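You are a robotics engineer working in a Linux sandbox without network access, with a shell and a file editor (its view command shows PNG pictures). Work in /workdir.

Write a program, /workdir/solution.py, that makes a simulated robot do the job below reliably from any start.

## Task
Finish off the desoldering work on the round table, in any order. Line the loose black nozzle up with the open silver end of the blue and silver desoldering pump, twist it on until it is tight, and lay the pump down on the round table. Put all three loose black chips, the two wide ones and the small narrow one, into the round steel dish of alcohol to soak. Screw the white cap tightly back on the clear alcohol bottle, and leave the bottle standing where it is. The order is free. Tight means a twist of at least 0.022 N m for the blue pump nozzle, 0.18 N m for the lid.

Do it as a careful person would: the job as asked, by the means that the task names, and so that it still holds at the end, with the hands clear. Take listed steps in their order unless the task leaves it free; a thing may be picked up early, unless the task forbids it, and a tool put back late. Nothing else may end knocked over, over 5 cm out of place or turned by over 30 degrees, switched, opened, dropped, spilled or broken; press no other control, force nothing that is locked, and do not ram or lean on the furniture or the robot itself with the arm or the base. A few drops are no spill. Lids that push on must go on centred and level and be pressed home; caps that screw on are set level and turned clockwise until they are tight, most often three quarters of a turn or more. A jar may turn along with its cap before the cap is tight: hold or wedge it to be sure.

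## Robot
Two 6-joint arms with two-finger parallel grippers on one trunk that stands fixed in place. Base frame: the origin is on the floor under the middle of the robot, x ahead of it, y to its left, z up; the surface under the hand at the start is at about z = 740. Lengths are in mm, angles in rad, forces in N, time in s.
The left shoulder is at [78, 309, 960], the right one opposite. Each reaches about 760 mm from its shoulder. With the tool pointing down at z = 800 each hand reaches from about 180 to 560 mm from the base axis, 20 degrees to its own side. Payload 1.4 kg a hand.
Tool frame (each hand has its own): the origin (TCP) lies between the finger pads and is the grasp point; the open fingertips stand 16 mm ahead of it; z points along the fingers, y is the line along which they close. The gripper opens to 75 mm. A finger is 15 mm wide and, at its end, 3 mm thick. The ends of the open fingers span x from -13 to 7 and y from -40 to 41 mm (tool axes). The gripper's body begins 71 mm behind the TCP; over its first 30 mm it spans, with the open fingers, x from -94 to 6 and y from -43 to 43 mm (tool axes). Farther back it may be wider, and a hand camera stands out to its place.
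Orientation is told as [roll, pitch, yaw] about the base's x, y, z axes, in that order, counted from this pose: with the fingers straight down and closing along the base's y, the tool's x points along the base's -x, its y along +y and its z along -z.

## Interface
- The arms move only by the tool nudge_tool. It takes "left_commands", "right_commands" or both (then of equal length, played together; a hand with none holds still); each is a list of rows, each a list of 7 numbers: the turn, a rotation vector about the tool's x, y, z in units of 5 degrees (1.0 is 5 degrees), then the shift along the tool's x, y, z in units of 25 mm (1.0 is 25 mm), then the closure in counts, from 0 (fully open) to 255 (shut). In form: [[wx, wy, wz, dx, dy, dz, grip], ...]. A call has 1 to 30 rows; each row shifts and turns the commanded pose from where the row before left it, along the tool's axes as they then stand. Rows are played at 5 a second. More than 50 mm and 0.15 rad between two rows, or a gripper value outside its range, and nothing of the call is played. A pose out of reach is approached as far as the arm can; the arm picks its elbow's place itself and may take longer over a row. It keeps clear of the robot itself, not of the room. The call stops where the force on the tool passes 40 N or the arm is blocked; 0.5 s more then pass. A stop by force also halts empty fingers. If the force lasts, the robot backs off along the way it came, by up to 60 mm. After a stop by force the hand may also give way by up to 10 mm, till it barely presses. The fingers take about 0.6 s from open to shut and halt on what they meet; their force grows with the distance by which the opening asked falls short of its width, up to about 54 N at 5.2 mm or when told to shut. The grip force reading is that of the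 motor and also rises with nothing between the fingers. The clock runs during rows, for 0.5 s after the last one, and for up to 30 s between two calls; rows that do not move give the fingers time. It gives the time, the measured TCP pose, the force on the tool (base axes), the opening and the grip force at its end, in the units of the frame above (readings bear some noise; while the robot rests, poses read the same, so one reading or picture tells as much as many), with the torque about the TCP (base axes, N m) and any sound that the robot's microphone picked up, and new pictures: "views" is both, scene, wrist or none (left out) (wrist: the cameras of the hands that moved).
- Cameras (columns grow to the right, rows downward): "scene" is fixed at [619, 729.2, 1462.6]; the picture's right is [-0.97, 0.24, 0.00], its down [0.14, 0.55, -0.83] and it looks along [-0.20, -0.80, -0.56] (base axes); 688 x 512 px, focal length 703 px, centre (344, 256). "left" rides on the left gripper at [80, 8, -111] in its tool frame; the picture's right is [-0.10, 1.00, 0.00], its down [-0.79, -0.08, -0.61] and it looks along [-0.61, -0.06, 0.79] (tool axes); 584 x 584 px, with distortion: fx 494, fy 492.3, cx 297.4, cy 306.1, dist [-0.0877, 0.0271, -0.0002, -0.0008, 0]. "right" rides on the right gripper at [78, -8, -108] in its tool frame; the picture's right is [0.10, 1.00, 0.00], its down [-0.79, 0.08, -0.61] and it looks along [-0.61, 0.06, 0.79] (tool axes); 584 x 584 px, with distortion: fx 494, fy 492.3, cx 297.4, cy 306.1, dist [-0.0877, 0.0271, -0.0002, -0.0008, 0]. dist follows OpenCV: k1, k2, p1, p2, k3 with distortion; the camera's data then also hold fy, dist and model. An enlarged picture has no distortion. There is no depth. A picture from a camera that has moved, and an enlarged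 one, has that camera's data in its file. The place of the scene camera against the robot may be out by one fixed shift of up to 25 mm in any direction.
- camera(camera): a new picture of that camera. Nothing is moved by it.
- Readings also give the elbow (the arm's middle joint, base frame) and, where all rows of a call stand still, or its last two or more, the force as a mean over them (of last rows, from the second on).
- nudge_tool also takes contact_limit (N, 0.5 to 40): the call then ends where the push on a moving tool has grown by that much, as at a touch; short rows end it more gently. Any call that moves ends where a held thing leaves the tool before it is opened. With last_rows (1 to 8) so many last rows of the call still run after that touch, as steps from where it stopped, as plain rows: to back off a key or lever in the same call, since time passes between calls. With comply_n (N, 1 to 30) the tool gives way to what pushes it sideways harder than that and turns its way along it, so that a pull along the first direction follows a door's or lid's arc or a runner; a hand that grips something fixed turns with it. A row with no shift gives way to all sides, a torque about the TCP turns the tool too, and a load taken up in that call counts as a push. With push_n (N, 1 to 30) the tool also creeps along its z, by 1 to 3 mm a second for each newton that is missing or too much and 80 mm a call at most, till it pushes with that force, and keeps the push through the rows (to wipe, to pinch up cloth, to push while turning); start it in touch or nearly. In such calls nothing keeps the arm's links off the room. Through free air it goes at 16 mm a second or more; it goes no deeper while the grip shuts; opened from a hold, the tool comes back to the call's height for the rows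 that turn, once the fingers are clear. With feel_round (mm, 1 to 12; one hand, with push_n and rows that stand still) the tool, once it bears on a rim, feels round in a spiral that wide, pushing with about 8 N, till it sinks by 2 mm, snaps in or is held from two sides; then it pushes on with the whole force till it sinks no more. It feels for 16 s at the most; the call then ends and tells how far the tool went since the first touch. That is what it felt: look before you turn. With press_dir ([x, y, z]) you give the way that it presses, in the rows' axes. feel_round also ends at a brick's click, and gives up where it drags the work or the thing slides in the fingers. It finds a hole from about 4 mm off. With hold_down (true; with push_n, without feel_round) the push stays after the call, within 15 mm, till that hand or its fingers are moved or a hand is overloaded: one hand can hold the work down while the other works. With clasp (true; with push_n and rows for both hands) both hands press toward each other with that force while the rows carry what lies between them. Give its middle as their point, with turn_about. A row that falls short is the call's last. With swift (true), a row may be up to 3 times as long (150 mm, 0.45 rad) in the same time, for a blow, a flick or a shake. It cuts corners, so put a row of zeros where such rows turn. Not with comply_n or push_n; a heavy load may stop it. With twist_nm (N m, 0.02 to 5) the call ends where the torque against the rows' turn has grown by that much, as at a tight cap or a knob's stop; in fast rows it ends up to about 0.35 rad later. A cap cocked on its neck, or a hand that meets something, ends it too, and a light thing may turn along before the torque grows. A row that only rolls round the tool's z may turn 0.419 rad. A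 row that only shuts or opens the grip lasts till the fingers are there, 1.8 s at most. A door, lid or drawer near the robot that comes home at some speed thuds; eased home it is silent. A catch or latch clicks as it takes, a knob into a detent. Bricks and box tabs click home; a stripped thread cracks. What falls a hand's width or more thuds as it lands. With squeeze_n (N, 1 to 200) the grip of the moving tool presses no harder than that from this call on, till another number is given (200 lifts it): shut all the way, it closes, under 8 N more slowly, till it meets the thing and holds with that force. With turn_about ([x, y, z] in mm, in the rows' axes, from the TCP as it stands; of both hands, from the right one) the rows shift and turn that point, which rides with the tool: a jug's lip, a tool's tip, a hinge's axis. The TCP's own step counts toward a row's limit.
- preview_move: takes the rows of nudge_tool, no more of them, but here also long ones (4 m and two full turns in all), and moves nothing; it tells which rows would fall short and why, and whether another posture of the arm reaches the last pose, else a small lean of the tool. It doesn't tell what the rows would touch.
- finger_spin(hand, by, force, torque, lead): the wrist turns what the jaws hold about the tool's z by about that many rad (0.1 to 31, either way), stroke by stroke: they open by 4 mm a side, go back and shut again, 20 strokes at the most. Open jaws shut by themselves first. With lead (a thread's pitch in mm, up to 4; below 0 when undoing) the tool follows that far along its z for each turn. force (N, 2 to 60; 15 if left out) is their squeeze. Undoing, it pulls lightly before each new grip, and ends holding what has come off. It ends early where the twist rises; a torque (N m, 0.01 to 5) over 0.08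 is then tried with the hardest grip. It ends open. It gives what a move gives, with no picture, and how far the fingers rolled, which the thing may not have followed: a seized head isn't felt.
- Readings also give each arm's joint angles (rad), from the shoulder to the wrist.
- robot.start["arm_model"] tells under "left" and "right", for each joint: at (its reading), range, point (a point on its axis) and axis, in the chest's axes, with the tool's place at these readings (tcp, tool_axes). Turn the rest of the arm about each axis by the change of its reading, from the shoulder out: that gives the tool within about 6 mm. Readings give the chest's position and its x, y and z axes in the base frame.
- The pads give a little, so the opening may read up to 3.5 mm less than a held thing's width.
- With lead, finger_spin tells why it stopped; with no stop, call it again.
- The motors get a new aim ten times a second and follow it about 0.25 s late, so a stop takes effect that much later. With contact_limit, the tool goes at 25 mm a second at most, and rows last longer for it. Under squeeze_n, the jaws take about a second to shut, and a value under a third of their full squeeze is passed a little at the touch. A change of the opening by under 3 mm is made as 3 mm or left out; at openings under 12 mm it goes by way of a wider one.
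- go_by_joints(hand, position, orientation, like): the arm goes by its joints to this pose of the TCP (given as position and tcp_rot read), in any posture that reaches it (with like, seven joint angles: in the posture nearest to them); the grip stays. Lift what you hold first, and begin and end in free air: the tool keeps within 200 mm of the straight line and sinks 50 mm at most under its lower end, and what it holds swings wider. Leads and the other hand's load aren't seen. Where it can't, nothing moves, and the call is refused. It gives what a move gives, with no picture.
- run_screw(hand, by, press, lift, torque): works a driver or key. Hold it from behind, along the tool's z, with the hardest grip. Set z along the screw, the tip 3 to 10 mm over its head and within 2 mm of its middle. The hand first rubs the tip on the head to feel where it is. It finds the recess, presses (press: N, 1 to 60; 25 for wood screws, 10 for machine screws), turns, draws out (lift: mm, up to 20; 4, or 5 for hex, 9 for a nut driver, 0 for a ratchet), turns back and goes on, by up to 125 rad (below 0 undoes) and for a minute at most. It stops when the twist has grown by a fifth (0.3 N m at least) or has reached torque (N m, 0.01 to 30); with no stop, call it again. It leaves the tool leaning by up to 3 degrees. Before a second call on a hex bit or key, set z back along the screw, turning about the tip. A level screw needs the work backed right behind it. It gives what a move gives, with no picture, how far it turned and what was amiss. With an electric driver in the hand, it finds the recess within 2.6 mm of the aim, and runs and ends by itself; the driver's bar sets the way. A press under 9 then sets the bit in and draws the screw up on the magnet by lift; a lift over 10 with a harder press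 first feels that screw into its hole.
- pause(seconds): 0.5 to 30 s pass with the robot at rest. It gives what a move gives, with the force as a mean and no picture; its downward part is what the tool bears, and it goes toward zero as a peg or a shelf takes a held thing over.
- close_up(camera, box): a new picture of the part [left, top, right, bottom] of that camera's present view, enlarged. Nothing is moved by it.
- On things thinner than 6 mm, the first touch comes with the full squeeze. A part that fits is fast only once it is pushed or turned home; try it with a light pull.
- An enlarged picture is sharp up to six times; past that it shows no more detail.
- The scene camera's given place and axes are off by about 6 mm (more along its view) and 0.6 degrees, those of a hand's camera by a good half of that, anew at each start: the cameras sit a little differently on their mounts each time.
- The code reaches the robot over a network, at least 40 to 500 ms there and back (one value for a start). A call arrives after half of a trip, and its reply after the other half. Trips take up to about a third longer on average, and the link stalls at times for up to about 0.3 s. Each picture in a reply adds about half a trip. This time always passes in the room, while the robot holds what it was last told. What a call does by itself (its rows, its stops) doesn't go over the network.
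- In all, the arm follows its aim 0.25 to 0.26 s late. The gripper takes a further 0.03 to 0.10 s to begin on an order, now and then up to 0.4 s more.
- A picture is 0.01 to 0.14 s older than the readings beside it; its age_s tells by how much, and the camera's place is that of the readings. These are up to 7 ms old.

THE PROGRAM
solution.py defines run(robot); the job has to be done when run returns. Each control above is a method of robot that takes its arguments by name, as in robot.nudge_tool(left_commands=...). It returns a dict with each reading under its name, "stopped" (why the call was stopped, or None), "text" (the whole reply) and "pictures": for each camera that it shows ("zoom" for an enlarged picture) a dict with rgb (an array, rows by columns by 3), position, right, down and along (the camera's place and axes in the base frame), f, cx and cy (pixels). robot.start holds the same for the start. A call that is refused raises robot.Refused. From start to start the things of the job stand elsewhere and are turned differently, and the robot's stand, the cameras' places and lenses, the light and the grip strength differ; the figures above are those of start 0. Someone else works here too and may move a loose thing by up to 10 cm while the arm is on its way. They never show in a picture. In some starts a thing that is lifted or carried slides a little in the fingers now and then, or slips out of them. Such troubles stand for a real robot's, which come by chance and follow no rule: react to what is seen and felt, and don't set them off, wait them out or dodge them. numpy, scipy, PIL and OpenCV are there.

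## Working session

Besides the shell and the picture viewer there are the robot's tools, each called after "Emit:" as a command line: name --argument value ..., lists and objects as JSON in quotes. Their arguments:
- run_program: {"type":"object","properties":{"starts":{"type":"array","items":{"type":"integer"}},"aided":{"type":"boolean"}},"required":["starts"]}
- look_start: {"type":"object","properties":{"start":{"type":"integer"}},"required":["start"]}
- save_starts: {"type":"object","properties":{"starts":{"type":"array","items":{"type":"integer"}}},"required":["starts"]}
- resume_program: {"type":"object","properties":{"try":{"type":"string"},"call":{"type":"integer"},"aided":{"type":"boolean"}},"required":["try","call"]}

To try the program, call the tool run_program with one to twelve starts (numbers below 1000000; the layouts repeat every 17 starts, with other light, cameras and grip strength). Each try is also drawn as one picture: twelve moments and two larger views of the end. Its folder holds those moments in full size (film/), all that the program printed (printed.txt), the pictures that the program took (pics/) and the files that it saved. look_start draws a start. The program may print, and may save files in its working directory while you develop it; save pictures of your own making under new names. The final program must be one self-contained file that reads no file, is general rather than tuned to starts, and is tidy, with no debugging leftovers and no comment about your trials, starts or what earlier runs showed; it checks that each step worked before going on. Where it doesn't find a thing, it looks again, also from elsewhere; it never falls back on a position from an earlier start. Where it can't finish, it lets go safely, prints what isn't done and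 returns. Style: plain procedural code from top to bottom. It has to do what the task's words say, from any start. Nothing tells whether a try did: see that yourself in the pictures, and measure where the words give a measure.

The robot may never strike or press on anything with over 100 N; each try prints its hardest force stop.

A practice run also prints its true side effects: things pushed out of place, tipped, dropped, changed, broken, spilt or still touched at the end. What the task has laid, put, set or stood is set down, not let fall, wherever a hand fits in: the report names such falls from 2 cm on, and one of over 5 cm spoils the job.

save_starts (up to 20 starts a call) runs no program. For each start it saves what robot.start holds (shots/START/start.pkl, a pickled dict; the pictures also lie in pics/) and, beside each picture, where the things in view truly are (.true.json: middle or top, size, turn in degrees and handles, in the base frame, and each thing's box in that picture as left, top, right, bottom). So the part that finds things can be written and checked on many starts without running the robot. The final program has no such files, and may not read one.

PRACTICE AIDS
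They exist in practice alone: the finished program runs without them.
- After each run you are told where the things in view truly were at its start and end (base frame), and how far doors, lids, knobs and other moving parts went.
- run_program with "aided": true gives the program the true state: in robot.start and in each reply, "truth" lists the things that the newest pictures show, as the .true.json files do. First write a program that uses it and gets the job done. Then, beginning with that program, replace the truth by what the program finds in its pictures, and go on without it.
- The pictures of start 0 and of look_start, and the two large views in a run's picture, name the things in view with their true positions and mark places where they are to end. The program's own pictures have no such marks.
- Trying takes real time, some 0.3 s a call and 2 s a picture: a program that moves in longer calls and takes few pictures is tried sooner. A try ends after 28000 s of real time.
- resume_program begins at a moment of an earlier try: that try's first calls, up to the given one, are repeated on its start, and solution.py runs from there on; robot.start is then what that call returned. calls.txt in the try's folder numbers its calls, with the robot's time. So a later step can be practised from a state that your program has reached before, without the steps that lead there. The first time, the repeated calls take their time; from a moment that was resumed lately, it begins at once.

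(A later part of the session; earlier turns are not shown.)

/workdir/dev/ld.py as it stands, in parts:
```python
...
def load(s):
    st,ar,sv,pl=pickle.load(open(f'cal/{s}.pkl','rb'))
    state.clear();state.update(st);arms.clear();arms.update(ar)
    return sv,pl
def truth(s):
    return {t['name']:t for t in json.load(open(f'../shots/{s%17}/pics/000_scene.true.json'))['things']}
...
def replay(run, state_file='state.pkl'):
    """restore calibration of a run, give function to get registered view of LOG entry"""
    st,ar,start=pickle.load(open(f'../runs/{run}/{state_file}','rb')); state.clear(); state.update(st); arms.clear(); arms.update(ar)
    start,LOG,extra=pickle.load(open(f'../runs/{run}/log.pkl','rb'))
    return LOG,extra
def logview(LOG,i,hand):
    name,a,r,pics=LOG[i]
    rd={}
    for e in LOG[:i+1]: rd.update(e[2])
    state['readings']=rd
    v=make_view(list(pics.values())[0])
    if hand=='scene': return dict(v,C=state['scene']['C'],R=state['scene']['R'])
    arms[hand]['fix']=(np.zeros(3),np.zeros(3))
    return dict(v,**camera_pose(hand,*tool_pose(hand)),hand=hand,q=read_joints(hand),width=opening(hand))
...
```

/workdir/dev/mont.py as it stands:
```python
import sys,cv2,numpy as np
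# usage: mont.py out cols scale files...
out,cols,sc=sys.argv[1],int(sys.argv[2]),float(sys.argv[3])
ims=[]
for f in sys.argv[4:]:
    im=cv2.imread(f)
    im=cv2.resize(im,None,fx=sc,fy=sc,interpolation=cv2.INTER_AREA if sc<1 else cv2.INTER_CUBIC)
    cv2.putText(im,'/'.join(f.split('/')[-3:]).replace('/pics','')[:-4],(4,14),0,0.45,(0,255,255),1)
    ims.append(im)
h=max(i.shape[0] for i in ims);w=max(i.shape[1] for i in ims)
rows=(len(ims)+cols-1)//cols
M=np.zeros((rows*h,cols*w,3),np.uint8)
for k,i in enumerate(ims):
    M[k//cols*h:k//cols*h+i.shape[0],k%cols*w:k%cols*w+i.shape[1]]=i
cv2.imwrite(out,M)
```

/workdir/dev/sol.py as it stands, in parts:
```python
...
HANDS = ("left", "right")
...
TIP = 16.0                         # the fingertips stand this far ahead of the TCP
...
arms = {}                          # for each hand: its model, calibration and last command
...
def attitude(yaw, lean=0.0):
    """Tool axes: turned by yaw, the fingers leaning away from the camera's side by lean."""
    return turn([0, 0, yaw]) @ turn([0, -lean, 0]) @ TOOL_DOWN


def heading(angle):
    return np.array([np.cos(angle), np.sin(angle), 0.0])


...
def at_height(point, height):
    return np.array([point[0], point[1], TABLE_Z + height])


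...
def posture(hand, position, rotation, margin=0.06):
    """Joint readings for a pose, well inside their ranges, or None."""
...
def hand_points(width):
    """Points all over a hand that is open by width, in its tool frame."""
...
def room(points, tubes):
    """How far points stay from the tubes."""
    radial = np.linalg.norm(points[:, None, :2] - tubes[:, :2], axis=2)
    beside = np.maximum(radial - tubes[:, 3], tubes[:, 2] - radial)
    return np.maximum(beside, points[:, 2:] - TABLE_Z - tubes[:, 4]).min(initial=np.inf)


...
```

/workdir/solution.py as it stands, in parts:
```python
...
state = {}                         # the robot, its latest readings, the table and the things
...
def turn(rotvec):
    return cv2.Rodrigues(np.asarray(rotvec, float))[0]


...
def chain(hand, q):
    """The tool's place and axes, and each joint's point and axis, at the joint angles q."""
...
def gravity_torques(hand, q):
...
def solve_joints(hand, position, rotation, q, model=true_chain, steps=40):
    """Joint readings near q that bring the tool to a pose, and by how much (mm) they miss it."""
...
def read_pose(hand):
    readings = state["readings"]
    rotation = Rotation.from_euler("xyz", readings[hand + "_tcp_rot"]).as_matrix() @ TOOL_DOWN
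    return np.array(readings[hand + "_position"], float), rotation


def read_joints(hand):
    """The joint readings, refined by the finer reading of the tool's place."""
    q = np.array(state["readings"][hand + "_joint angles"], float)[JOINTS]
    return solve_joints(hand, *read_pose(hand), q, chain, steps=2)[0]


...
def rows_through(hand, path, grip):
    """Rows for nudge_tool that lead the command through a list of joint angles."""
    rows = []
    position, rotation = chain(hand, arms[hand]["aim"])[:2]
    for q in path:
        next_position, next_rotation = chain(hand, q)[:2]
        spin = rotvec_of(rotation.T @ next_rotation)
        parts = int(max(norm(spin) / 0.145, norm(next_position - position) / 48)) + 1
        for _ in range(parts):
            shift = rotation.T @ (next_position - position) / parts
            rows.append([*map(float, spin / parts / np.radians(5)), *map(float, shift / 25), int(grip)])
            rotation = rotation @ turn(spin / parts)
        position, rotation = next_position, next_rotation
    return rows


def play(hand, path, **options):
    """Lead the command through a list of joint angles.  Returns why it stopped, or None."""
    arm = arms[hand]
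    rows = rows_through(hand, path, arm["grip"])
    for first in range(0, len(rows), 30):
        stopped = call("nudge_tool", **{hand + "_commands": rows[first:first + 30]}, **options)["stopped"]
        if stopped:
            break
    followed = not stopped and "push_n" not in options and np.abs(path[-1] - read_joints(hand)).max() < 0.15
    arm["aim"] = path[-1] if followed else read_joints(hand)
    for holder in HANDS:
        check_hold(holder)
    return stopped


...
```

```bash
cd /workdir; grep -vE "fit_round|pressed|\(bottle|\(cap" runs/018_start22/trace.txt | tail -n +8 | cut -c1-170 | head -48; python dev/mont.py dev/v.png 4 0.6 runs/018_start25/film/*.png | head -3; ls runs/018_start25/film
```

```text
[27 46.6] plan_capping -> [left, 0.19, 1.81, -1.99] 
[151 194.9] seat_cap RAISED Trouble("the cap does not sink onto the bottle's neck")
[165 219.8] best_way (wide chip, [462.5,-185.2,740.0], 2.09, 0.73) ... -> [right, -1.57, 0.25] 
[169 225.4] sight right (wide chip, [462.5,-184.7,740.0], 2.09, 0.78) -> True 
[174 230.4] sight right (wide chip, [462.7,-184.7,740.0], 2.09, 0.78) -> True 
[181 239.7] pick_up (wide chip, [462.7,-184.7,740.0], 2.09, 0.78) ... -> right w=30.1 foot=[3.4,0.1,17.0]
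[181 239.7] plan_release -> [[426.8,-16.6,770.9], M] 
[184 249.4] find -> (dish, [434.3,-20.9,740.0], 0.0, 0.67) 
[184 249.4] sight right (dish, [434.3,-20.9,740.0], 0.0, 0.67) -> True 
[193 260.7] best_way (wide chip, [504.8,-225.2,740.0], 4.49, 0.64) ... -> [right, 1.57, 0.25] 
[197 265.6] sight right (wide chip, [503.9,-224.8,740.0], 4.49, 0.81) -> True 
[201 269.6] sight right (wide chip, [505.0,-225.0,740.0], 4.49, 0.7) -> True 
[207 277.7] pick_up (wide chip, [505.0,-225.0,740.0], 4.49, 0.7) ... -> right w=30.1 foot=[5.8,-0.9,16.2]
[207 277.7] plan_release -> [[438.5,-26.1,774.3], M] 
[210 287.7] find -> (dish, [434.5,-21.2,740.0], 0.0, 0.62) 
[210 287.7] sight right (dish, [434.5,-21.2,740.0], 0.0, 0.62) -> True 
[219 298.9] best_way (narrow chip, [471.6,-129.9,740.0], 2.17, 0.91) ... -> [right, -1.57, 0.25] 
[223 305.4] sight right (narrow chip, [472.6,-129.8,740.0], 2.13, 0.86) -> True 
[229 311.6] sight right (narrow chip, [472.9,-129.4,740.0], 2.13, 0.87) -> True 
[237 321.5] pick_up (narrow chip, [472.9,-129.4,740.0], 2.13, 0.87) ... -> right w=18.6 foot=[9.2,-1.8,15.6]
[237 321.5] plan_release -> [[422.9,-27.5,763.1], M] 
[240 327.9] find -> (dish, [434.2,-20.8,740.0], 0.0, 0.65) 
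[240 327.9] sight right (dish, [434.2,-20.8,740.0], 0.0, 0.65) -> True 
[257 350.1] best_way (pump, [384.4,53.7,740.0], 0.67, 0.72) ... -> [left, 3.14, 0.0] 
[257 350.1] best_way (nozzle, [329.5,-49.6,740.0], -0.2, 0.92) ... -> [right, 0.79, 0.19] 
[262 355.8] sight right (nozzle, [327.6,-51.6,740.0], -0.4, 0.8) -> True 
[266 360.5] sight right (nozzle, [327.6,-51.6,740.0], -0.4, 0.8) -> False 
[273 371.8] find -> (nozzle, [328.8,-51.5,740.0], -0.2, 0.85) 
[273 371.8] seek right (nozzle, [328.8,-51.5,740.0], -0.2, 0.85) -> None 
[273 371.8] best_way (nozzle, [328.8,-51.5,740.0], -0.2, 0.85) ... -> [right, 0.79, 0.19] 
[278 377.7] sight right (nozzle, [327.9,-51.7,740.0], -0.4, 0.8) -> True 
[282 382.3] sight right (nozzle, [327.9,-51.7,740.0], -0.4, 0.8) -> False 
[289 393.6] find -> (nozzle, [328.8,-51.5,740.0], -0.2, 0.85) 
[289 393.6] seek right (nozzle, [328.8,-51.5,740.0], -0.2, 0.85) -> None 
[289 393.6] best_way (nozzle, [328.8,-51.5,740.0], -0.2, 0.85) ... -> [right, 0.79, 0.19] 
[294 399.4] sight right (nozzle, [327.8,-51.4,740.0], -0.4, 0.8) -> True 
[299 403.9] sight right (nozzle, [330.3,-50.3,740.0], -0.6, 0.6) -> True 
[306 413.6] pick_up (nozzle, [330.3,-50.3,740.0], -0.6, 0.6) ... -> right w=19.3 foot=[3.4,0.2,18.2]
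[308 417.7] best_way (pump, [384.4,53.7,740.0], 0.67, 0.72) ... -> [left, 3.14, 0.0] 
[312 426.6] sight left (pump, [379.2,52.7,740.0], 0.63, 0.41) -> True 
[315 429.9] sight left (pump, [376.3,50.5,740.0], 0.63, 0.39) -> True 
[322 438.3] pick_up (pump, [376.3,50.5,740.0], 0.63, 0.39) ... -> left w=18.1 foot=[28.3,0.2,17.8]
[322 438.3] plan_meeting left right -> [[420.0,-120.0,952.0], 0.3] 
[329 452.8] stroke_range right [420.0,-120.0,952.0] 0.19 -> [1.66, -0.74] 
[351 485.3] twist -> False {'twist_nm': 0.05} F=[0.7, 1.6, 1.2] Mz=0.09 foot=[418.3,-121.5,956.4] yaw=0.17 [('ing pump', [427.0, -124.0, 882.0], 58.0, 6), ('p nozzle', [4
[352 486.8] start_thread -> None 
[353 490.7] twist -> False {'twist_nm': 0.05} F=[2.2, 0.3, 0.9] Mz=0.05 foot=[417.5,-121.1,961.5] yaw=-0.73 [('ing pump', [427.0, -126.0, 887.0], 58.0, 7), ('p nozzle', [
[355 497.9] twist -> False {} F=[0.7, -0.4, -0.2] Mz=-0.03 foot=[418.6,-121.5,957.7] yaw=1.66 [('ing pump', [427.0, -126.0, 887.0], 58.0, 7), ('p nozzle', [420.0, -118.0,
00_0s.png
01_28s.png
02_67s.png
03_85s.png
04_112s.png
05_153s.png
06_193s.png
07_240s.png
08_297s.png
09_349s.png
10_433s.png
11_510s.png
```

View /workdir/runs/018_start22/film.png

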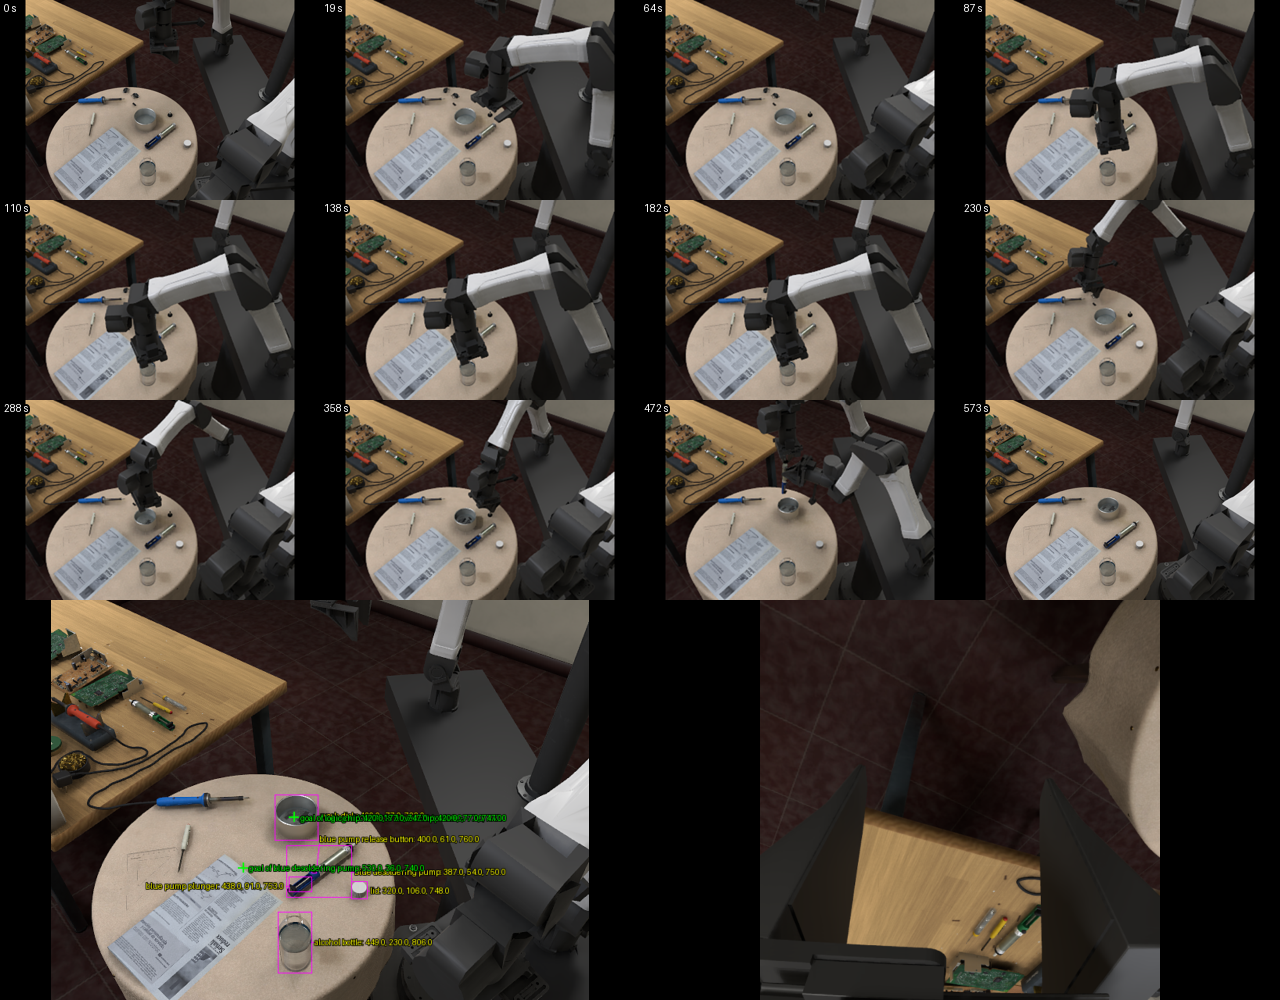

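```bash
cd /workdir
cd dev; cat > t30.py <<'EOF'
from ld import *
load(5)
for h in HANDS: arms[h]['limits'][2,0]=.42; arms[h]['held']=None
def side(point,yaw,lean,ahead=3):
    R=attitude(yaw,lean); return point+ahead*heading(yaw)-R@[0.5,0,TIP],R
for lh,lt in ((1.1,1.1),(1.1,1.25),(1.2,1.2),(1.2,1.35)):
    P,R=side(np.array([0,0,84.]),0,lh); A=P+hand_points(52.5)@R.T; t=cKDTree(A); out=[]
    for d in np.arange(90,181,15):
        P,R=side(np.array([0,0,130.]),np.radians(d),lt); B=P+hand_points(42)@R.T; out.append(round(t.query(B)[0].min()))
    print(lh,lt,out,'low',A[:,2].min().round(),B[:,2].min().round(),'to cap',room(A+[0,0,740],np.array([[0,0,-99,14,138.]])).round())
for s in range(17):
    b=at_height(truth(s)['alcohol bottle']['centre'],0); out=[]
    for h,z,ls in (('left',84,(1.1,1.2)),('right',130,(1.1,1.25))):
      for l in ls:
        ok=[y for y in np.arange(-3.1,3.1,.1) if all(posture(h,*side(at_height(b,z),y,l,a)) is not None for a in (3,-50))]
        runs=[(round(r[0],1),round(r[-1],1)) for r in np.split(np.array(ok),np.nonzero(np.diff(ok)>.15)[0]+1) if len(r)]
        out.append(str([(float(a),float(b)) for a,b in runs]))
    print(s,b[:2],*out)
EOF
python t30.py
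```

```text
1.1 1.1 [1, 2, 2, 2, 3, 5, 6] low 44.0 90.0 to cap 12.0
1.1 1.25 [2, 1, 2, 2, 3, 5, 7] low 44.0 66.0 to cap 12.0
1.2 1.2 [2, 1, 3, 3, 5, 6, 11] low 28.0 74.0 to cap 12.0
1.2 1.35 [2, 1, 4, 3, 5, 6, 10] low 28.0 49.0 to cap 12.0
0 [421. 126.] [(-1.7, 0.8)] [(-1.6, 0.7)] [(-0.3, 2.0)] [(-0.3, 2.0)]
1 [423. 144.] [(-1.6, 0.8)] [(-1.5, 0.8)] [(-0.2, 2.0)] [(-0.2, 2.0)]
2 [402. 195.] [(-1.5, -0.6), (0.0, 0.9)] [(-1.4, -0.7), (0.1, 0.8)] [(-0.1, 2.0)] [(-0.1, 2.0)]
3 [450. 205.] [(-1.5, 1.0)] [(-1.4, 0.9)] [(0.0, 1.8)] [(-0.1, 1.9)]
4 [402.  99.] [(-1.8, 0.7)] [(-1.7, 0.6)] [(-0.4, 2.1)] [(-0.3, 2.1)]
5 [449. 230.] [(-1.4, 1.1)] [(-1.3, 1.0)] [(0.1, 1.8)] [(0.0, 1.9)]
6 [415. 195.] [(-1.5, -0.5), (-0.1, 0.9)] [(-1.4, -0.6), (0.1, 0.8)] [(-0.1, 2.0)] [(-0.1, 2.0)]
7 [490. 129.] [(-1.7, 0.9)] [(-1.6, 0.9)] [(-0.3, 1.8)] [(-0.3, 1.8)]
8 [512. 118.] [(-1.7, 0.9)] [(-1.6, 0.9)] [(-0.3, 1.8)] [(-0.3, 1.8)]
9 [422. 192.] [(-1.5, 0.9)] [(-1.4, -0.6), (0.0, 0.8)] [(-0.1, 2.0)] [(-0.1, 2.0)]
10 [464. 187.] [(-1.5, 1.0)] [(-1.4, 0.9)] [(-0.1, 1.8)] [(-0.1, 1.9)]
11 [385. 107.] [(-1.7, 0.7)] [(-1.7, -0.8), (-0.3, 0.6)] [(-0.3, 2.1)] [(-0.3, 2.1)]
12 [473. 158.] [(-1.6, 1.0)] [(-1.5, 0.9)] [(-0.2, 1.8)] [(-0.2, 1.9)]
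13 [496. 276.] [(-1.3, 1.2)] [(-1.3, 1.2)] [(0.6, 1.2)] [(0.4, 1.5)]
14 [359. 146.] [(-1.6, -0.9), (0.0, 0.7)] [(-1.5, -1.0), (0.0, 0.6)] [(-0.2, 2.2)] [(-0.2, 2.2)]
15 [429.  79.] [(-1.8, 0.7)] [(-1.7, 0.7)] [(-0.4, 2.0)] [(-0.4, 2.0)]
16 [486. 133.] [(-1.7, 0.9)] [(-1.6, 0.9)] [(-0.2, 1.8)] [(-0.3, 1.9)]
```

```bash
cd /workdir; grep -h "^FRICTION" runs/*/solution.py | sort | uniq -c; cat > dev/t31.py <<'EOF'
from ld import *
# aim (integrated from rows) minus reading against the direction of the last motion, free-air calls
for run in ('018_start17','018_start22','018_start18'):
  LOG,Z=replay(run); start=pickle.load(open(f'../runs/{run}/log.pkl','rb'))[0]
  h='right'; rd=dict(start); state['readings']=rd; P,R=read_pose(h); q=read_joints(h); qa=q.copy(); D=[]
  for n,a,r,p in LOG:
    rd.update(r)
    if n!='nudge_tool' or h+'_commands' not in a: continue
    for row in a[h+'_commands']:
        P=P+R@np.array(row[3:6])*25; R=R@turn(np.radians(5)*np.array(row[:3])); qa=solve_joints(h,P,R,qa,chain)[0]
    q1=read_joints(h)
    if r['stopped']: P,R=read_pose(h); qa=q1.copy()
    else: D.append((qa-q1,q1-q,len(a[h+'_commands']),chain(h,q1)[0][2],gravity_torques(h,q1)))
    q=q1
  L=np.array([d[0] for d in D]); M=np.array([d[1] for d in D]); n=np.array([d[2] for d in D]); z=np.array([d[3] for d in D]); G=np.array([d[4] for d in D])
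  print(run,len(D))
  for j in range(6):
    out=[]
    for lo,hi in ((-9,-.03),(-.03,-.004),(-.004,.004),(.004,.03),(.03,9)):
        m=(M[:,j]>lo)&(M[:,j]<=hi)&(z>765)&(z<940)|((M[:,j]>lo)&(M[:,j]<=hi)&(z>990)); out.append(f"{np.median(L[m,j])*1e3:6.1f}±{1.48*np.median(np.abs(L[m,j]-np.median(L[m,j])))*1e3:4.1f}({m.sum():2d})" if m.sum() else '')
    print(j,*out)
EOF
cd dev; python t31.py
```

```text
      8 FRICTION = np.array([4.5, 11.0, 5.0, 5.0, 3.5, 3.5]) / 1000    # how far a joint trails its command
018_start17 137
0   -2.6± 3.8( 7)    0.8± 5.6( 4)    3.1± 2.4(77)    2.4± 1.2( 7)    5.5± 2.0( 6)
1  -15.9± 6.9(19)  -19.0± 3.3( 4)   -0.4± 9.3(35)    7.7± 3.1(24)    7.4± 3.3(19)
2   -5.8± 3.4(14)   -6.2± 2.8(12)    0.3± 6.5(32)    4.1± 5.2(27)    5.9± 7.7(16)
3   -4.6± 6.8(30)   -0.8± 5.1(15)    2.7± 4.3(24)    5.5± 6.6( 9)    5.1± 4.9(23)
4  -11.1± 1.1( 9)   -8.5± 3.5(10)   -3.0± 2.5(66)   -4.7± 2.3(10)    0.4± 2.4( 6)
5   -1.8± 4.9(10)    5.2± 1.0(11)    4.0± 4.7(64)   10.1± 2.7( 7)    7.5± 8.1( 9)
018_start22 151
0   -4.0± 2.3( 8)   -2.3± 5.2( 6)   -0.0± 1.5(67)    2.7± 0.8( 8)    2.4± 1.2( 9)
1  -11.5± 3.5(19)  -14.3± 1.6( 5)    9.4±10.4(30)   13.3± 3.5(20)   14.7± 3.2(24)
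2  -15.0± 4.6(18)  -11.4± 4.1(11)   -7.9± 8.1(30)   -0.7± 4.1(22)    0.9± 8.7(17)
3   -4.2± 5.6(28)   -0.4± 4.4(23)    1.0± 4.6(20)    0.4± 0.3( 2)    8.8± 3.2(25)
4   -5.0± 0.2( 8)   -1.8± 2.1( 6)    0.1± 2.5(64)    2.9± 3.9(12)    5.1± 4.1( 8)
5   -5.3± 2.4(12)   -4.8± 2.1( 5)   -0.3± 2.7(62)   -0.7± 1.3( 7)    2.8± 2.1(12)
018_start18 155
0   -7.4± 4.9( 8)   -6.2± 2.3( 5)   -2.7± 2.2(73)    0.5± 1.3( 4)    2.6± 0.6( 5)
1  -13.6± 8.0(16)   -8.8± 9.7( 5)    3.0±11.2(36)   14.4± 4.5(24)   12.4± 3.8(14)
2   -5.3± 5.3(15)   -4.3± 6.7(15)    0.4± 8.0(25)    6.1± 3.8(21)    2.3± 7.2(19)
3   -7.3± 7.5(27)   -3.7± 7.8(12)   -1.1± 5.6(22)   -1.3± 8.0(10)    4.2± 2.0(24)
4   -6.4± 0.6(10)   -1.9± 3.5( 4)    0.5± 3.1(69)    6.2± 1.7( 7)    9.1± 1.0( 5)
5   -9.7± 2.4( 9)   -7.1± 4.1( 4)   -2.4± 2.9(70)   -3.8± 2.8( 6)    1.1± 0.8( 6)
```

```bash
cd /workdir; ls dev dev/p; wc -l dev/p/*.py
```

```text
dev:
build.sh
bv.pkl
cal
e1.py
e2.py
e3.py
kin.py
ld.py
lib0.py
m0.png
m1.png
m2.png
map10.png
map2.png
map4.png
mont.py
p
reg.py
reg10.pkl
reg2.pkl
reg4.pkl
sol.py
summ.py
t1.py
t10.py
t11.py
t12.py
t13.py
t14.py
t15.py
t16.py
t17.py
t18.py
t19.py
t2.py
t20.py
t21.py
t22.py
t23.py
t24.py
t25.py
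t26.py
t27.py
t28.py
t29.py
t3.py
t30.py
t31.py
t4.py
t5.py
t6.py
t7.py
t8.py
t9.py
v.png
vis0.py
x1.py
x10.py
x2.py
x3.py
x4.py
x5.py
x6.py
x7.py
x8.py
x9.py

dev/p:
a_head.py
b_kin.py
c_move.py
d_view.py
e_cloth.py
f_survey.py
g_find.py
h_fit.py
i_space.py
j_look.py
k_pick.py
l_screw.py
m_cap.py
n_nozzle.py
o_chips.py
p_run.py
y_log.py
   72 dev/p/a_head.py
  107 dev/p/b_kin.py
   95 dev/p/c_move.py
   87 dev/p/d_view.py
   99 dev/p/e_cloth.py
  152 dev/p/f_survey.py
  179 dev/p/g_find.py
   77 dev/p/h_fit.py
   91 dev/p/i_space.py
   89 dev/p/j_look.py
  116 dev/p/k_pick.py
   61 dev/p/l_screw.py
   88 dev/p/m_cap.py
  127 dev/p/n_nozzle.py
   68 dev/p/o_chips.py
   28 dev/p/p_run.py
   68 dev/p/y_log.py
 1604 total
```

```bash
cd /workdir/dev/p; cat a_head.py b_kin.py c_move.py d_view.py
```

```text
"""Finish off the desoldering work: chips into the dish, nozzle on the pump, cap on the bottle.

The arms' readings are several degrees off, so every hand picture is matched against the
weave of the tablecloth as the scene camera sees it.  That gives the true pose of the hand.
All places below are in that table frame, in mm; angles are in rad.
"""
from itertools import product

import cv2
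import numpy as np
from scipy.optimize import least_squares
from scipy.spatial import cKDTree
from scipy.spatial.transform import Rotation

HANDS = ("left", "right")
TABLE_Z = 740.0
TABLE_RADIUS = 283.0
CLEAR_Z = 945.0                    # height of the TCP at which the fingers pass over everything
TIP = 16.0                         # the fingertips stand this far ahead of the TCP
UP = np.array([0.0, 0.0, 1.0])
TOOL_DOWN = np.diag([-1.0, 1.0, -1.0])
JOINTS = [0, 1, 3, 4, 5, 6]        # the readings' third joint is fixed
SAG = np.radians([0.0, 0.05, 0.05, 0.7, 0.6, 0.3])    # usual give of each joint per N m

state = {}                         # the robot, its latest readings, the table and the things
arms = {}                          # for each hand: its model, calibration and last command


class Trouble(Exception):
    """A step did not work out."""


# ---------------------------------------------------------------- geometry

def norm(v):
    return float(np.linalg.norm(v))


def unit(v):
    return np.asarray(v, float) / norm(v)


def turn(rotvec):
    return cv2.Rodrigues(np.asarray(rotvec, float))[0]


def rotvec_of(matrix):
    return Rotation.from_matrix(matrix).as_rotvec()


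def orthonormal(matrix):
    u, _, vt = np.linalg.svd(matrix)
    return u @ vt


def attitude(yaw, lean=0.0):
    """Tool axes: turned by yaw, the fingers leaning away from the camera's side by lean."""
    return turn([0, 0, yaw]) @ turn([0, -lean, 0]) @ TOOL_DOWN


def heading(angle):
    return np.array([np.cos(angle), np.sin(angle), 0.0])


def wrap(angle):
    return (angle + np.pi) % (2 * np.pi) - np.pi


def at_height(point, height):
    return np.array([point[0], point[1], TABLE_Z + height])


# ---------------------------------------------------------------- arm model

def load_arm(hand, start):
    model = start["arm_model"][hand]
    chest = np.array(start["chest position"], float)
    axes = np.array(model["axis"], float)[JOINTS]
    camera = make_view(start["pictures"][hand])
    position, rotation = read_pose(hand)
    arm = dict(at=np.array(model["at"])[JOINTS], limits=np.array(model["range"])[JOINTS],
               points=np.array(model["point"])[JOINTS] + chest,
               axes=axes / np.linalg.norm(axes, axis=1)[:, None],
               tcp=np.array(model["tcp"]) + chest, tool=orthonormal(np.array(model["tool_axes"]).T),
               eye=rotation.T @ (camera["C"] - position), eye_axes=rotation.T @ camera["R"],
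               offsets=np.zeros(6), sag=SAG.copy(), shift=np.zeros(3),
               fix=(np.zeros(3), np.zeros(3)), grip=0, held=None)
    arm["limits"][2, 0] = 0.42    # the elbow stays bent
    arms[hand] = arm
    arm["aim"] = read_joints(hand)


def chain(hand, q):
    """The tool's place and axes, and each joint's point and axis, at the joint angles q."""
    arm = arms[hand]
    rotation, shift, points, axes = np.eye(3), np.zeros(3), [], []
    for point, axis, angle in zip(arm["points"], arm["axes"], q - arm["at"]):
        points.append(rotation @ point + shift)
        axes.append(rotation @ axis)
        step = turn(axis * angle)
        shift = shift + rotation @ (point - step @ point)
        rotation = rotation @ step
    return rotation @ arm["tcp"] + shift, rotation @ arm["tool"], np.array(points), np.array(axes)


def gravity_torques(hand, q):
    position, rotation, points, axes = chain(hand, q)
    middles = np.array([(points[1] + points[2]) / 2, (points[2] + points[3]) / 2, points[4],
                        points[5], position + rotation @ [-44, 0, -90]])
    weights = np.array([1.5, 1.0, 0.45, 0.4, 0.7]) * 9.81e-3
    torques = np.zeros(6)
    for j in range(1, 6):
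        lever = weights[j - 1:] @ (middles[j - 1:] - points[j])
        torques[j] = axes[j, 1] * lever[0] - axes[j, 0] * lever[1]
    return torques


def true_chain(hand, q):
    """As chain, but where the arm truly stands when its joints read q."""
    arm = arms[hand]
    position, rotation, points, axes = chain(hand, q + arm["offsets"] + arm["sag"] * gravity_torques(hand, q))
    shift = arm["shift"] + arm["fix"][0]
    return position + shift, turn(arm["fix"][1]) @ rotation, points + shift, axes


def solve_joints(hand, position, rotation, q, model=true_chain, steps=40):
    """Joint readings near q that bring the tool to a pose, and by how much (mm) they miss it."""
    low, high = arms[hand]["limits"].T
    for _ in range(steps):
        here, axes_here, points, axes = model(hand, q)
        error = np.r_[position - here, 200 * cv2.Rodrigues(rotation @ axes_here.T)[0].ravel()]
        if norm(error) < 0.02:
            break
        jacobian = np.vstack([np.cross(axes, here - points).T, 200 * axes.T])
        step = np.linalg.solve(jacobian.T @ jacobian + 50 * np.eye(6), jacobian.T @ error)
        moved = np.clip(q + step * min(1.0, 0.4 / np.abs(step).max()), low, high)
        if np.abs(moved - q).max() < 1e-4:
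            break
        q = moved
    return q, norm(error)


def bearing(hand, point):
    """The direction from an arm's base to a point."""
    base = arms[hand]["points"][0]
    return np.arctan2(point[1] - base[1], point[0] - base[0])


def posture(hand, position, rotation, margin=0.06):
    """Joint readings for a pose, well inside their ranges, or None."""
    side = 1.0 if hand == "right" else -1.0
    towards = bearing(hand, position)
    roll = wrap(towards - np.arctan2(-rotation[0, 1], rotation[1, 1]))
    seed = np.array([side * towards, 0.7, 1.3, 1.0, np.pi / 2, np.clip(side * roll, -2, 2)])
    q, miss = solve_joints(hand, position, rotation, seed)
    low, high = arms[hand]["limits"].T
    return q if miss < 0.3 and np.all(q > low + margin) and np.all(q < high - margin) else None


def read_pose(hand):
    readings = state["readings"]
    rotation = Rotation.from_euler("xyz", readings[hand + "_tcp_rot"]).as_matrix() @ TOOL_DOWN
    return np.array(readings[hand + "_position"], float), rotation


def read_joints(hand):
    """The joint readings, refined by the finer reading of the tool's place."""
    q = np.array(state["readings"][hand + "_joint angles"], float)[JOINTS]
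    return solve_joints(hand, *read_pose(hand), q, chain, steps=2)[0]


def tool_pose(hand):
    return true_chain(hand, read_joints(hand))[:2]


def opening(hand):
    return state["readings"][hand + "_grip_width"]


# ---------------------------------------------------------------- moving

def call(name, **arguments):
    reply = getattr(state["robot"], name)(**arguments)
    state["readings"].update({key: value for key, value in reply.items() if key != "pictures"})
    return reply


def rows_through(hand, path, grip):
    """Rows for nudge_tool that lead the command through a list of joint angles."""
    rows = []
    position, rotation = chain(hand, arms[hand]["aim"])[:2]
    for q in path:
        next_position, next_rotation = chain(hand, q)[:2]
        spin = rotvec_of(rotation.T @ next_rotation)
        parts = int(max(norm(spin) / 0.145, norm(next_position - position) / 48)) + 1
        for _ in range(parts):
            shift = rotation.T @ (next_position - position) / parts
            rows.append([*map(float, spin / parts / np.radians(5)), *map(float, shift / 25), int(grip)])
            rotation = rotation @ turn(spin / parts)
        position, rotation = next_position, next_rotation
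    return rows


def play(hand, path, **options):
    """Lead the command through a list of joint angles.  Returns why it stopped, or None."""
    arm = arms[hand]
    rows = rows_through(hand, path, arm["grip"])
    for first in range(0, len(rows), 30):
        stopped = call("nudge_tool", **{hand + "_commands": rows[first:first + 30]}, **options)["stopped"]
        if stopped:
            break
    followed = not stopped and "push_n" not in options and np.abs(path[-1] - read_joints(hand)).max() < 0.15
    arm["aim"] = path[-1] if followed else read_joints(hand)
    for holder in HANDS:
        check_hold(holder)
    return stopped


def check_hold(hand):
    thing = arms[hand]["held"]
    if thing and opening(hand) < thing["width"] - 4:
        arms[hand]["held"] = None
        raise Trouble(f"the {thing['kind']} slipped out of the {hand} hand")


def swing(hand, q, pace=1.0):
    """Go by the joints to the readings q, through free air."""
    arm = arms[hand]
    begin = arm["aim"]
    travel = norm(chain(hand, q)[0] - chain(hand, begin)[0])
    count = int(max(travel / 35, np.abs(q - begin).max() / 0.11) / pace) + 2
    shares = np.linspace(0, 1, count + 1)[1:]
    arm["fix"] = (np.zeros(3), np.zeros(3))
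    stopped = play(hand, [begin + (q - begin) * (s + (1 - np.cos(np.pi * s)) / 2) / 2 for s in shares])
    if stopped:
        raise Trouble(f"the {hand} arm was stopped on its way: {stopped}")


def straight_path(hand, position, rotation, step):
    """Joint readings along the straight line from where the tool stands to a pose."""
    q = read_joints(hand)
    begin, begin_rotation = true_chain(hand, q)[:2]
    spin = rotvec_of(rotation @ begin_rotation.T)
    count = int(max(norm(position - begin) / step, norm(spin) / 0.1)) + 1
    path = []
    for share in np.linspace(0, 1, count + 1)[1:]:
        q = solve_joints(hand, begin + share * (position - begin), turn(share * spin) @ begin_rotation, q)[0]
        path.append(q)
    return path


def line(hand, position, rotation=None, step=20.0, **options):
    """Move the tool straight to a pose.  Returns why it stopped, or None."""
    rotation = tool_pose(hand)[1] if rotation is None else rotation
    return play(hand, straight_path(hand, position, rotation, step), **options)


def settle(hand, position, rotation, tolerance=1.0, tries=6):
    """Work the command through the joints' friction until the tool stands at a pose."""
    for _ in range(tries):
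        here, axes = tool_pose(hand)
        if norm(position - here) < tolerance and norm(rotvec_of(rotation @ axes.T)) < 0.02:
            return
        q = read_joints(hand)
        if play(hand, [arms[hand]["aim"] + solve_joints(hand, position, rotation, q)[0] - q]):
            return


def set_grip(hand, width, squeeze=200):
    """Open or shut the fingers to a width in mm."""
    arms[hand]["grip"] = int(round(np.clip(255 * (1 - width / 75), 0, 255)))
    call("nudge_tool", **{hand + "_commands": [[0, 0, 0, 0, 0, 0, arms[hand]["grip"]]]}, squeeze_n=squeeze)


# ---------------------------------------------------------------- pictures

def make_view(picture):
    axes = orthonormal(np.array([picture["right"], picture["down"], picture["along"]], float).T)
    lens = np.array([[picture["f"], 0, picture["cx"]], [0, picture.get("fy", picture["f"]), picture["cy"]], [0, 0, 1.0]])
    return dict(rgb=np.ascontiguousarray(picture["rgb"]), C=np.array(picture["position"], float), R=axes,
                K=lens, dist=np.array(picture.get("dist", np.zeros(5)), float))


def project(view, points):
    local = (points - view["C"]) @ view["R"]
    depth = np.maximum(local[..., 2], 1e-3)
    x, y = local[..., 0] / depth, local[..., 1] / depth
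    k1, k2, p1, p2, _ = view["dist"]
    if k1:
        r2 = np.minimum(x * x + y * y, 2.0)
        scale = 1 + k1 * r2 + k2 * r2 * r2
        x, y = (x * scale + 2 * p1 * x * y + p2 * (r2 + 2 * x * x),
                y * scale + p1 * (r2 + 2 * y * y) + 2 * p2 * x * y)
    lens = view["K"]
    return np.stack([lens[0, 0] * x + lens[0, 2], lens[1, 1] * y + lens[1, 2]], -1)


def rays(view, pixels):
    flat = cv2.undistortPoints(np.array(pixels, float).reshape(-1, 1, 2), view["K"], view["dist"]).reshape(-1, 2)
    return np.c_[flat, np.ones(len(flat))] @ view["R"].T


def on_level(view, pixels, height=0.0):
    """Where the rays through pixels meet the level plane at a height over the table."""
    directions = rays(view, pixels)
    return view["C"] + directions * ((TABLE_Z + height - view["C"][2]) / directions[:, 2])[:, None]


def sample(view, points, image=None):
    """The picture's values at a two-dimensional array of points in space."""
    pixels = project(view, points).astype(np.float32)
    return cv2.remap(view["rgb"] if image is None else image, pixels[..., 0], pixels[..., 1], cv2.INTER_LINEAR)


def level_grid(corner, shape, pitch, height=0.0):
    grid = np.empty((*shape, 3), np.float32)
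    grid[..., 0] = (corner[0] + pitch * np.arange(shape[0]))[:, None]
    grid[..., 1] = corner[1] + pitch * np.arange(shape[1])
    grid[..., 2] = TABLE_Z + height
    return grid


def displaced(view, change):
    """A view whose camera is shifted by change[:3] and turned by change[3:] mm at 300 mm."""
    return dict(view, C=view["C"] + change[:3], R=turn(change[3:] / 300) @ view["R"])


def blur(image, sigma):
    return cv2.GaussianBlur(image, (0, 0), sigma)


def scene_view(box=None):
    if box is None:
        view = make_view(call("camera", camera="scene")["pictures"]["scene"])
    else:
        view = make_view(call("close_up", camera="scene", box=[int(v) for v in box])["pictures"]["zoom"])
    return dict(view, C=state["scene"]["C"], R=state["scene"]["R"])


def scene_close_up(middle, reach):
    """An enlarged scene picture of everything within reach of a point."""
    whole = state["scene"]
    rows, columns = whole["rgb"].shape[:2]
    half = reach * whole["K"][0, 0] / norm(middle - whole["C"]) * np.array([1.0, rows / columns])
    centre = np.clip(project(whole, middle), half, [columns, rows] - half)
    return scene_view([*(centre - half), *(centre + half)])


def hand_view(hand, box=None):
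    """A new picture of a hand's camera, placed by the calibrated arm model."""
    if box is None:
        view = make_view(call("camera", camera=hand)["pictures"][hand])
    else:
        view = make_view(call("close_up", camera=hand, box=[int(v) for v in box])["pictures"]["zoom"])
    return dict(view, **camera_pose(hand, *tool_pose(hand)), hand=hand, q=read_joints(hand), width=opening(hand))


def camera_pose(hand, position, rotation):
    return dict(C=position + rotation @ arms[hand]["eye"], R=rotation @ arms[hand]["eye_axes"])
```

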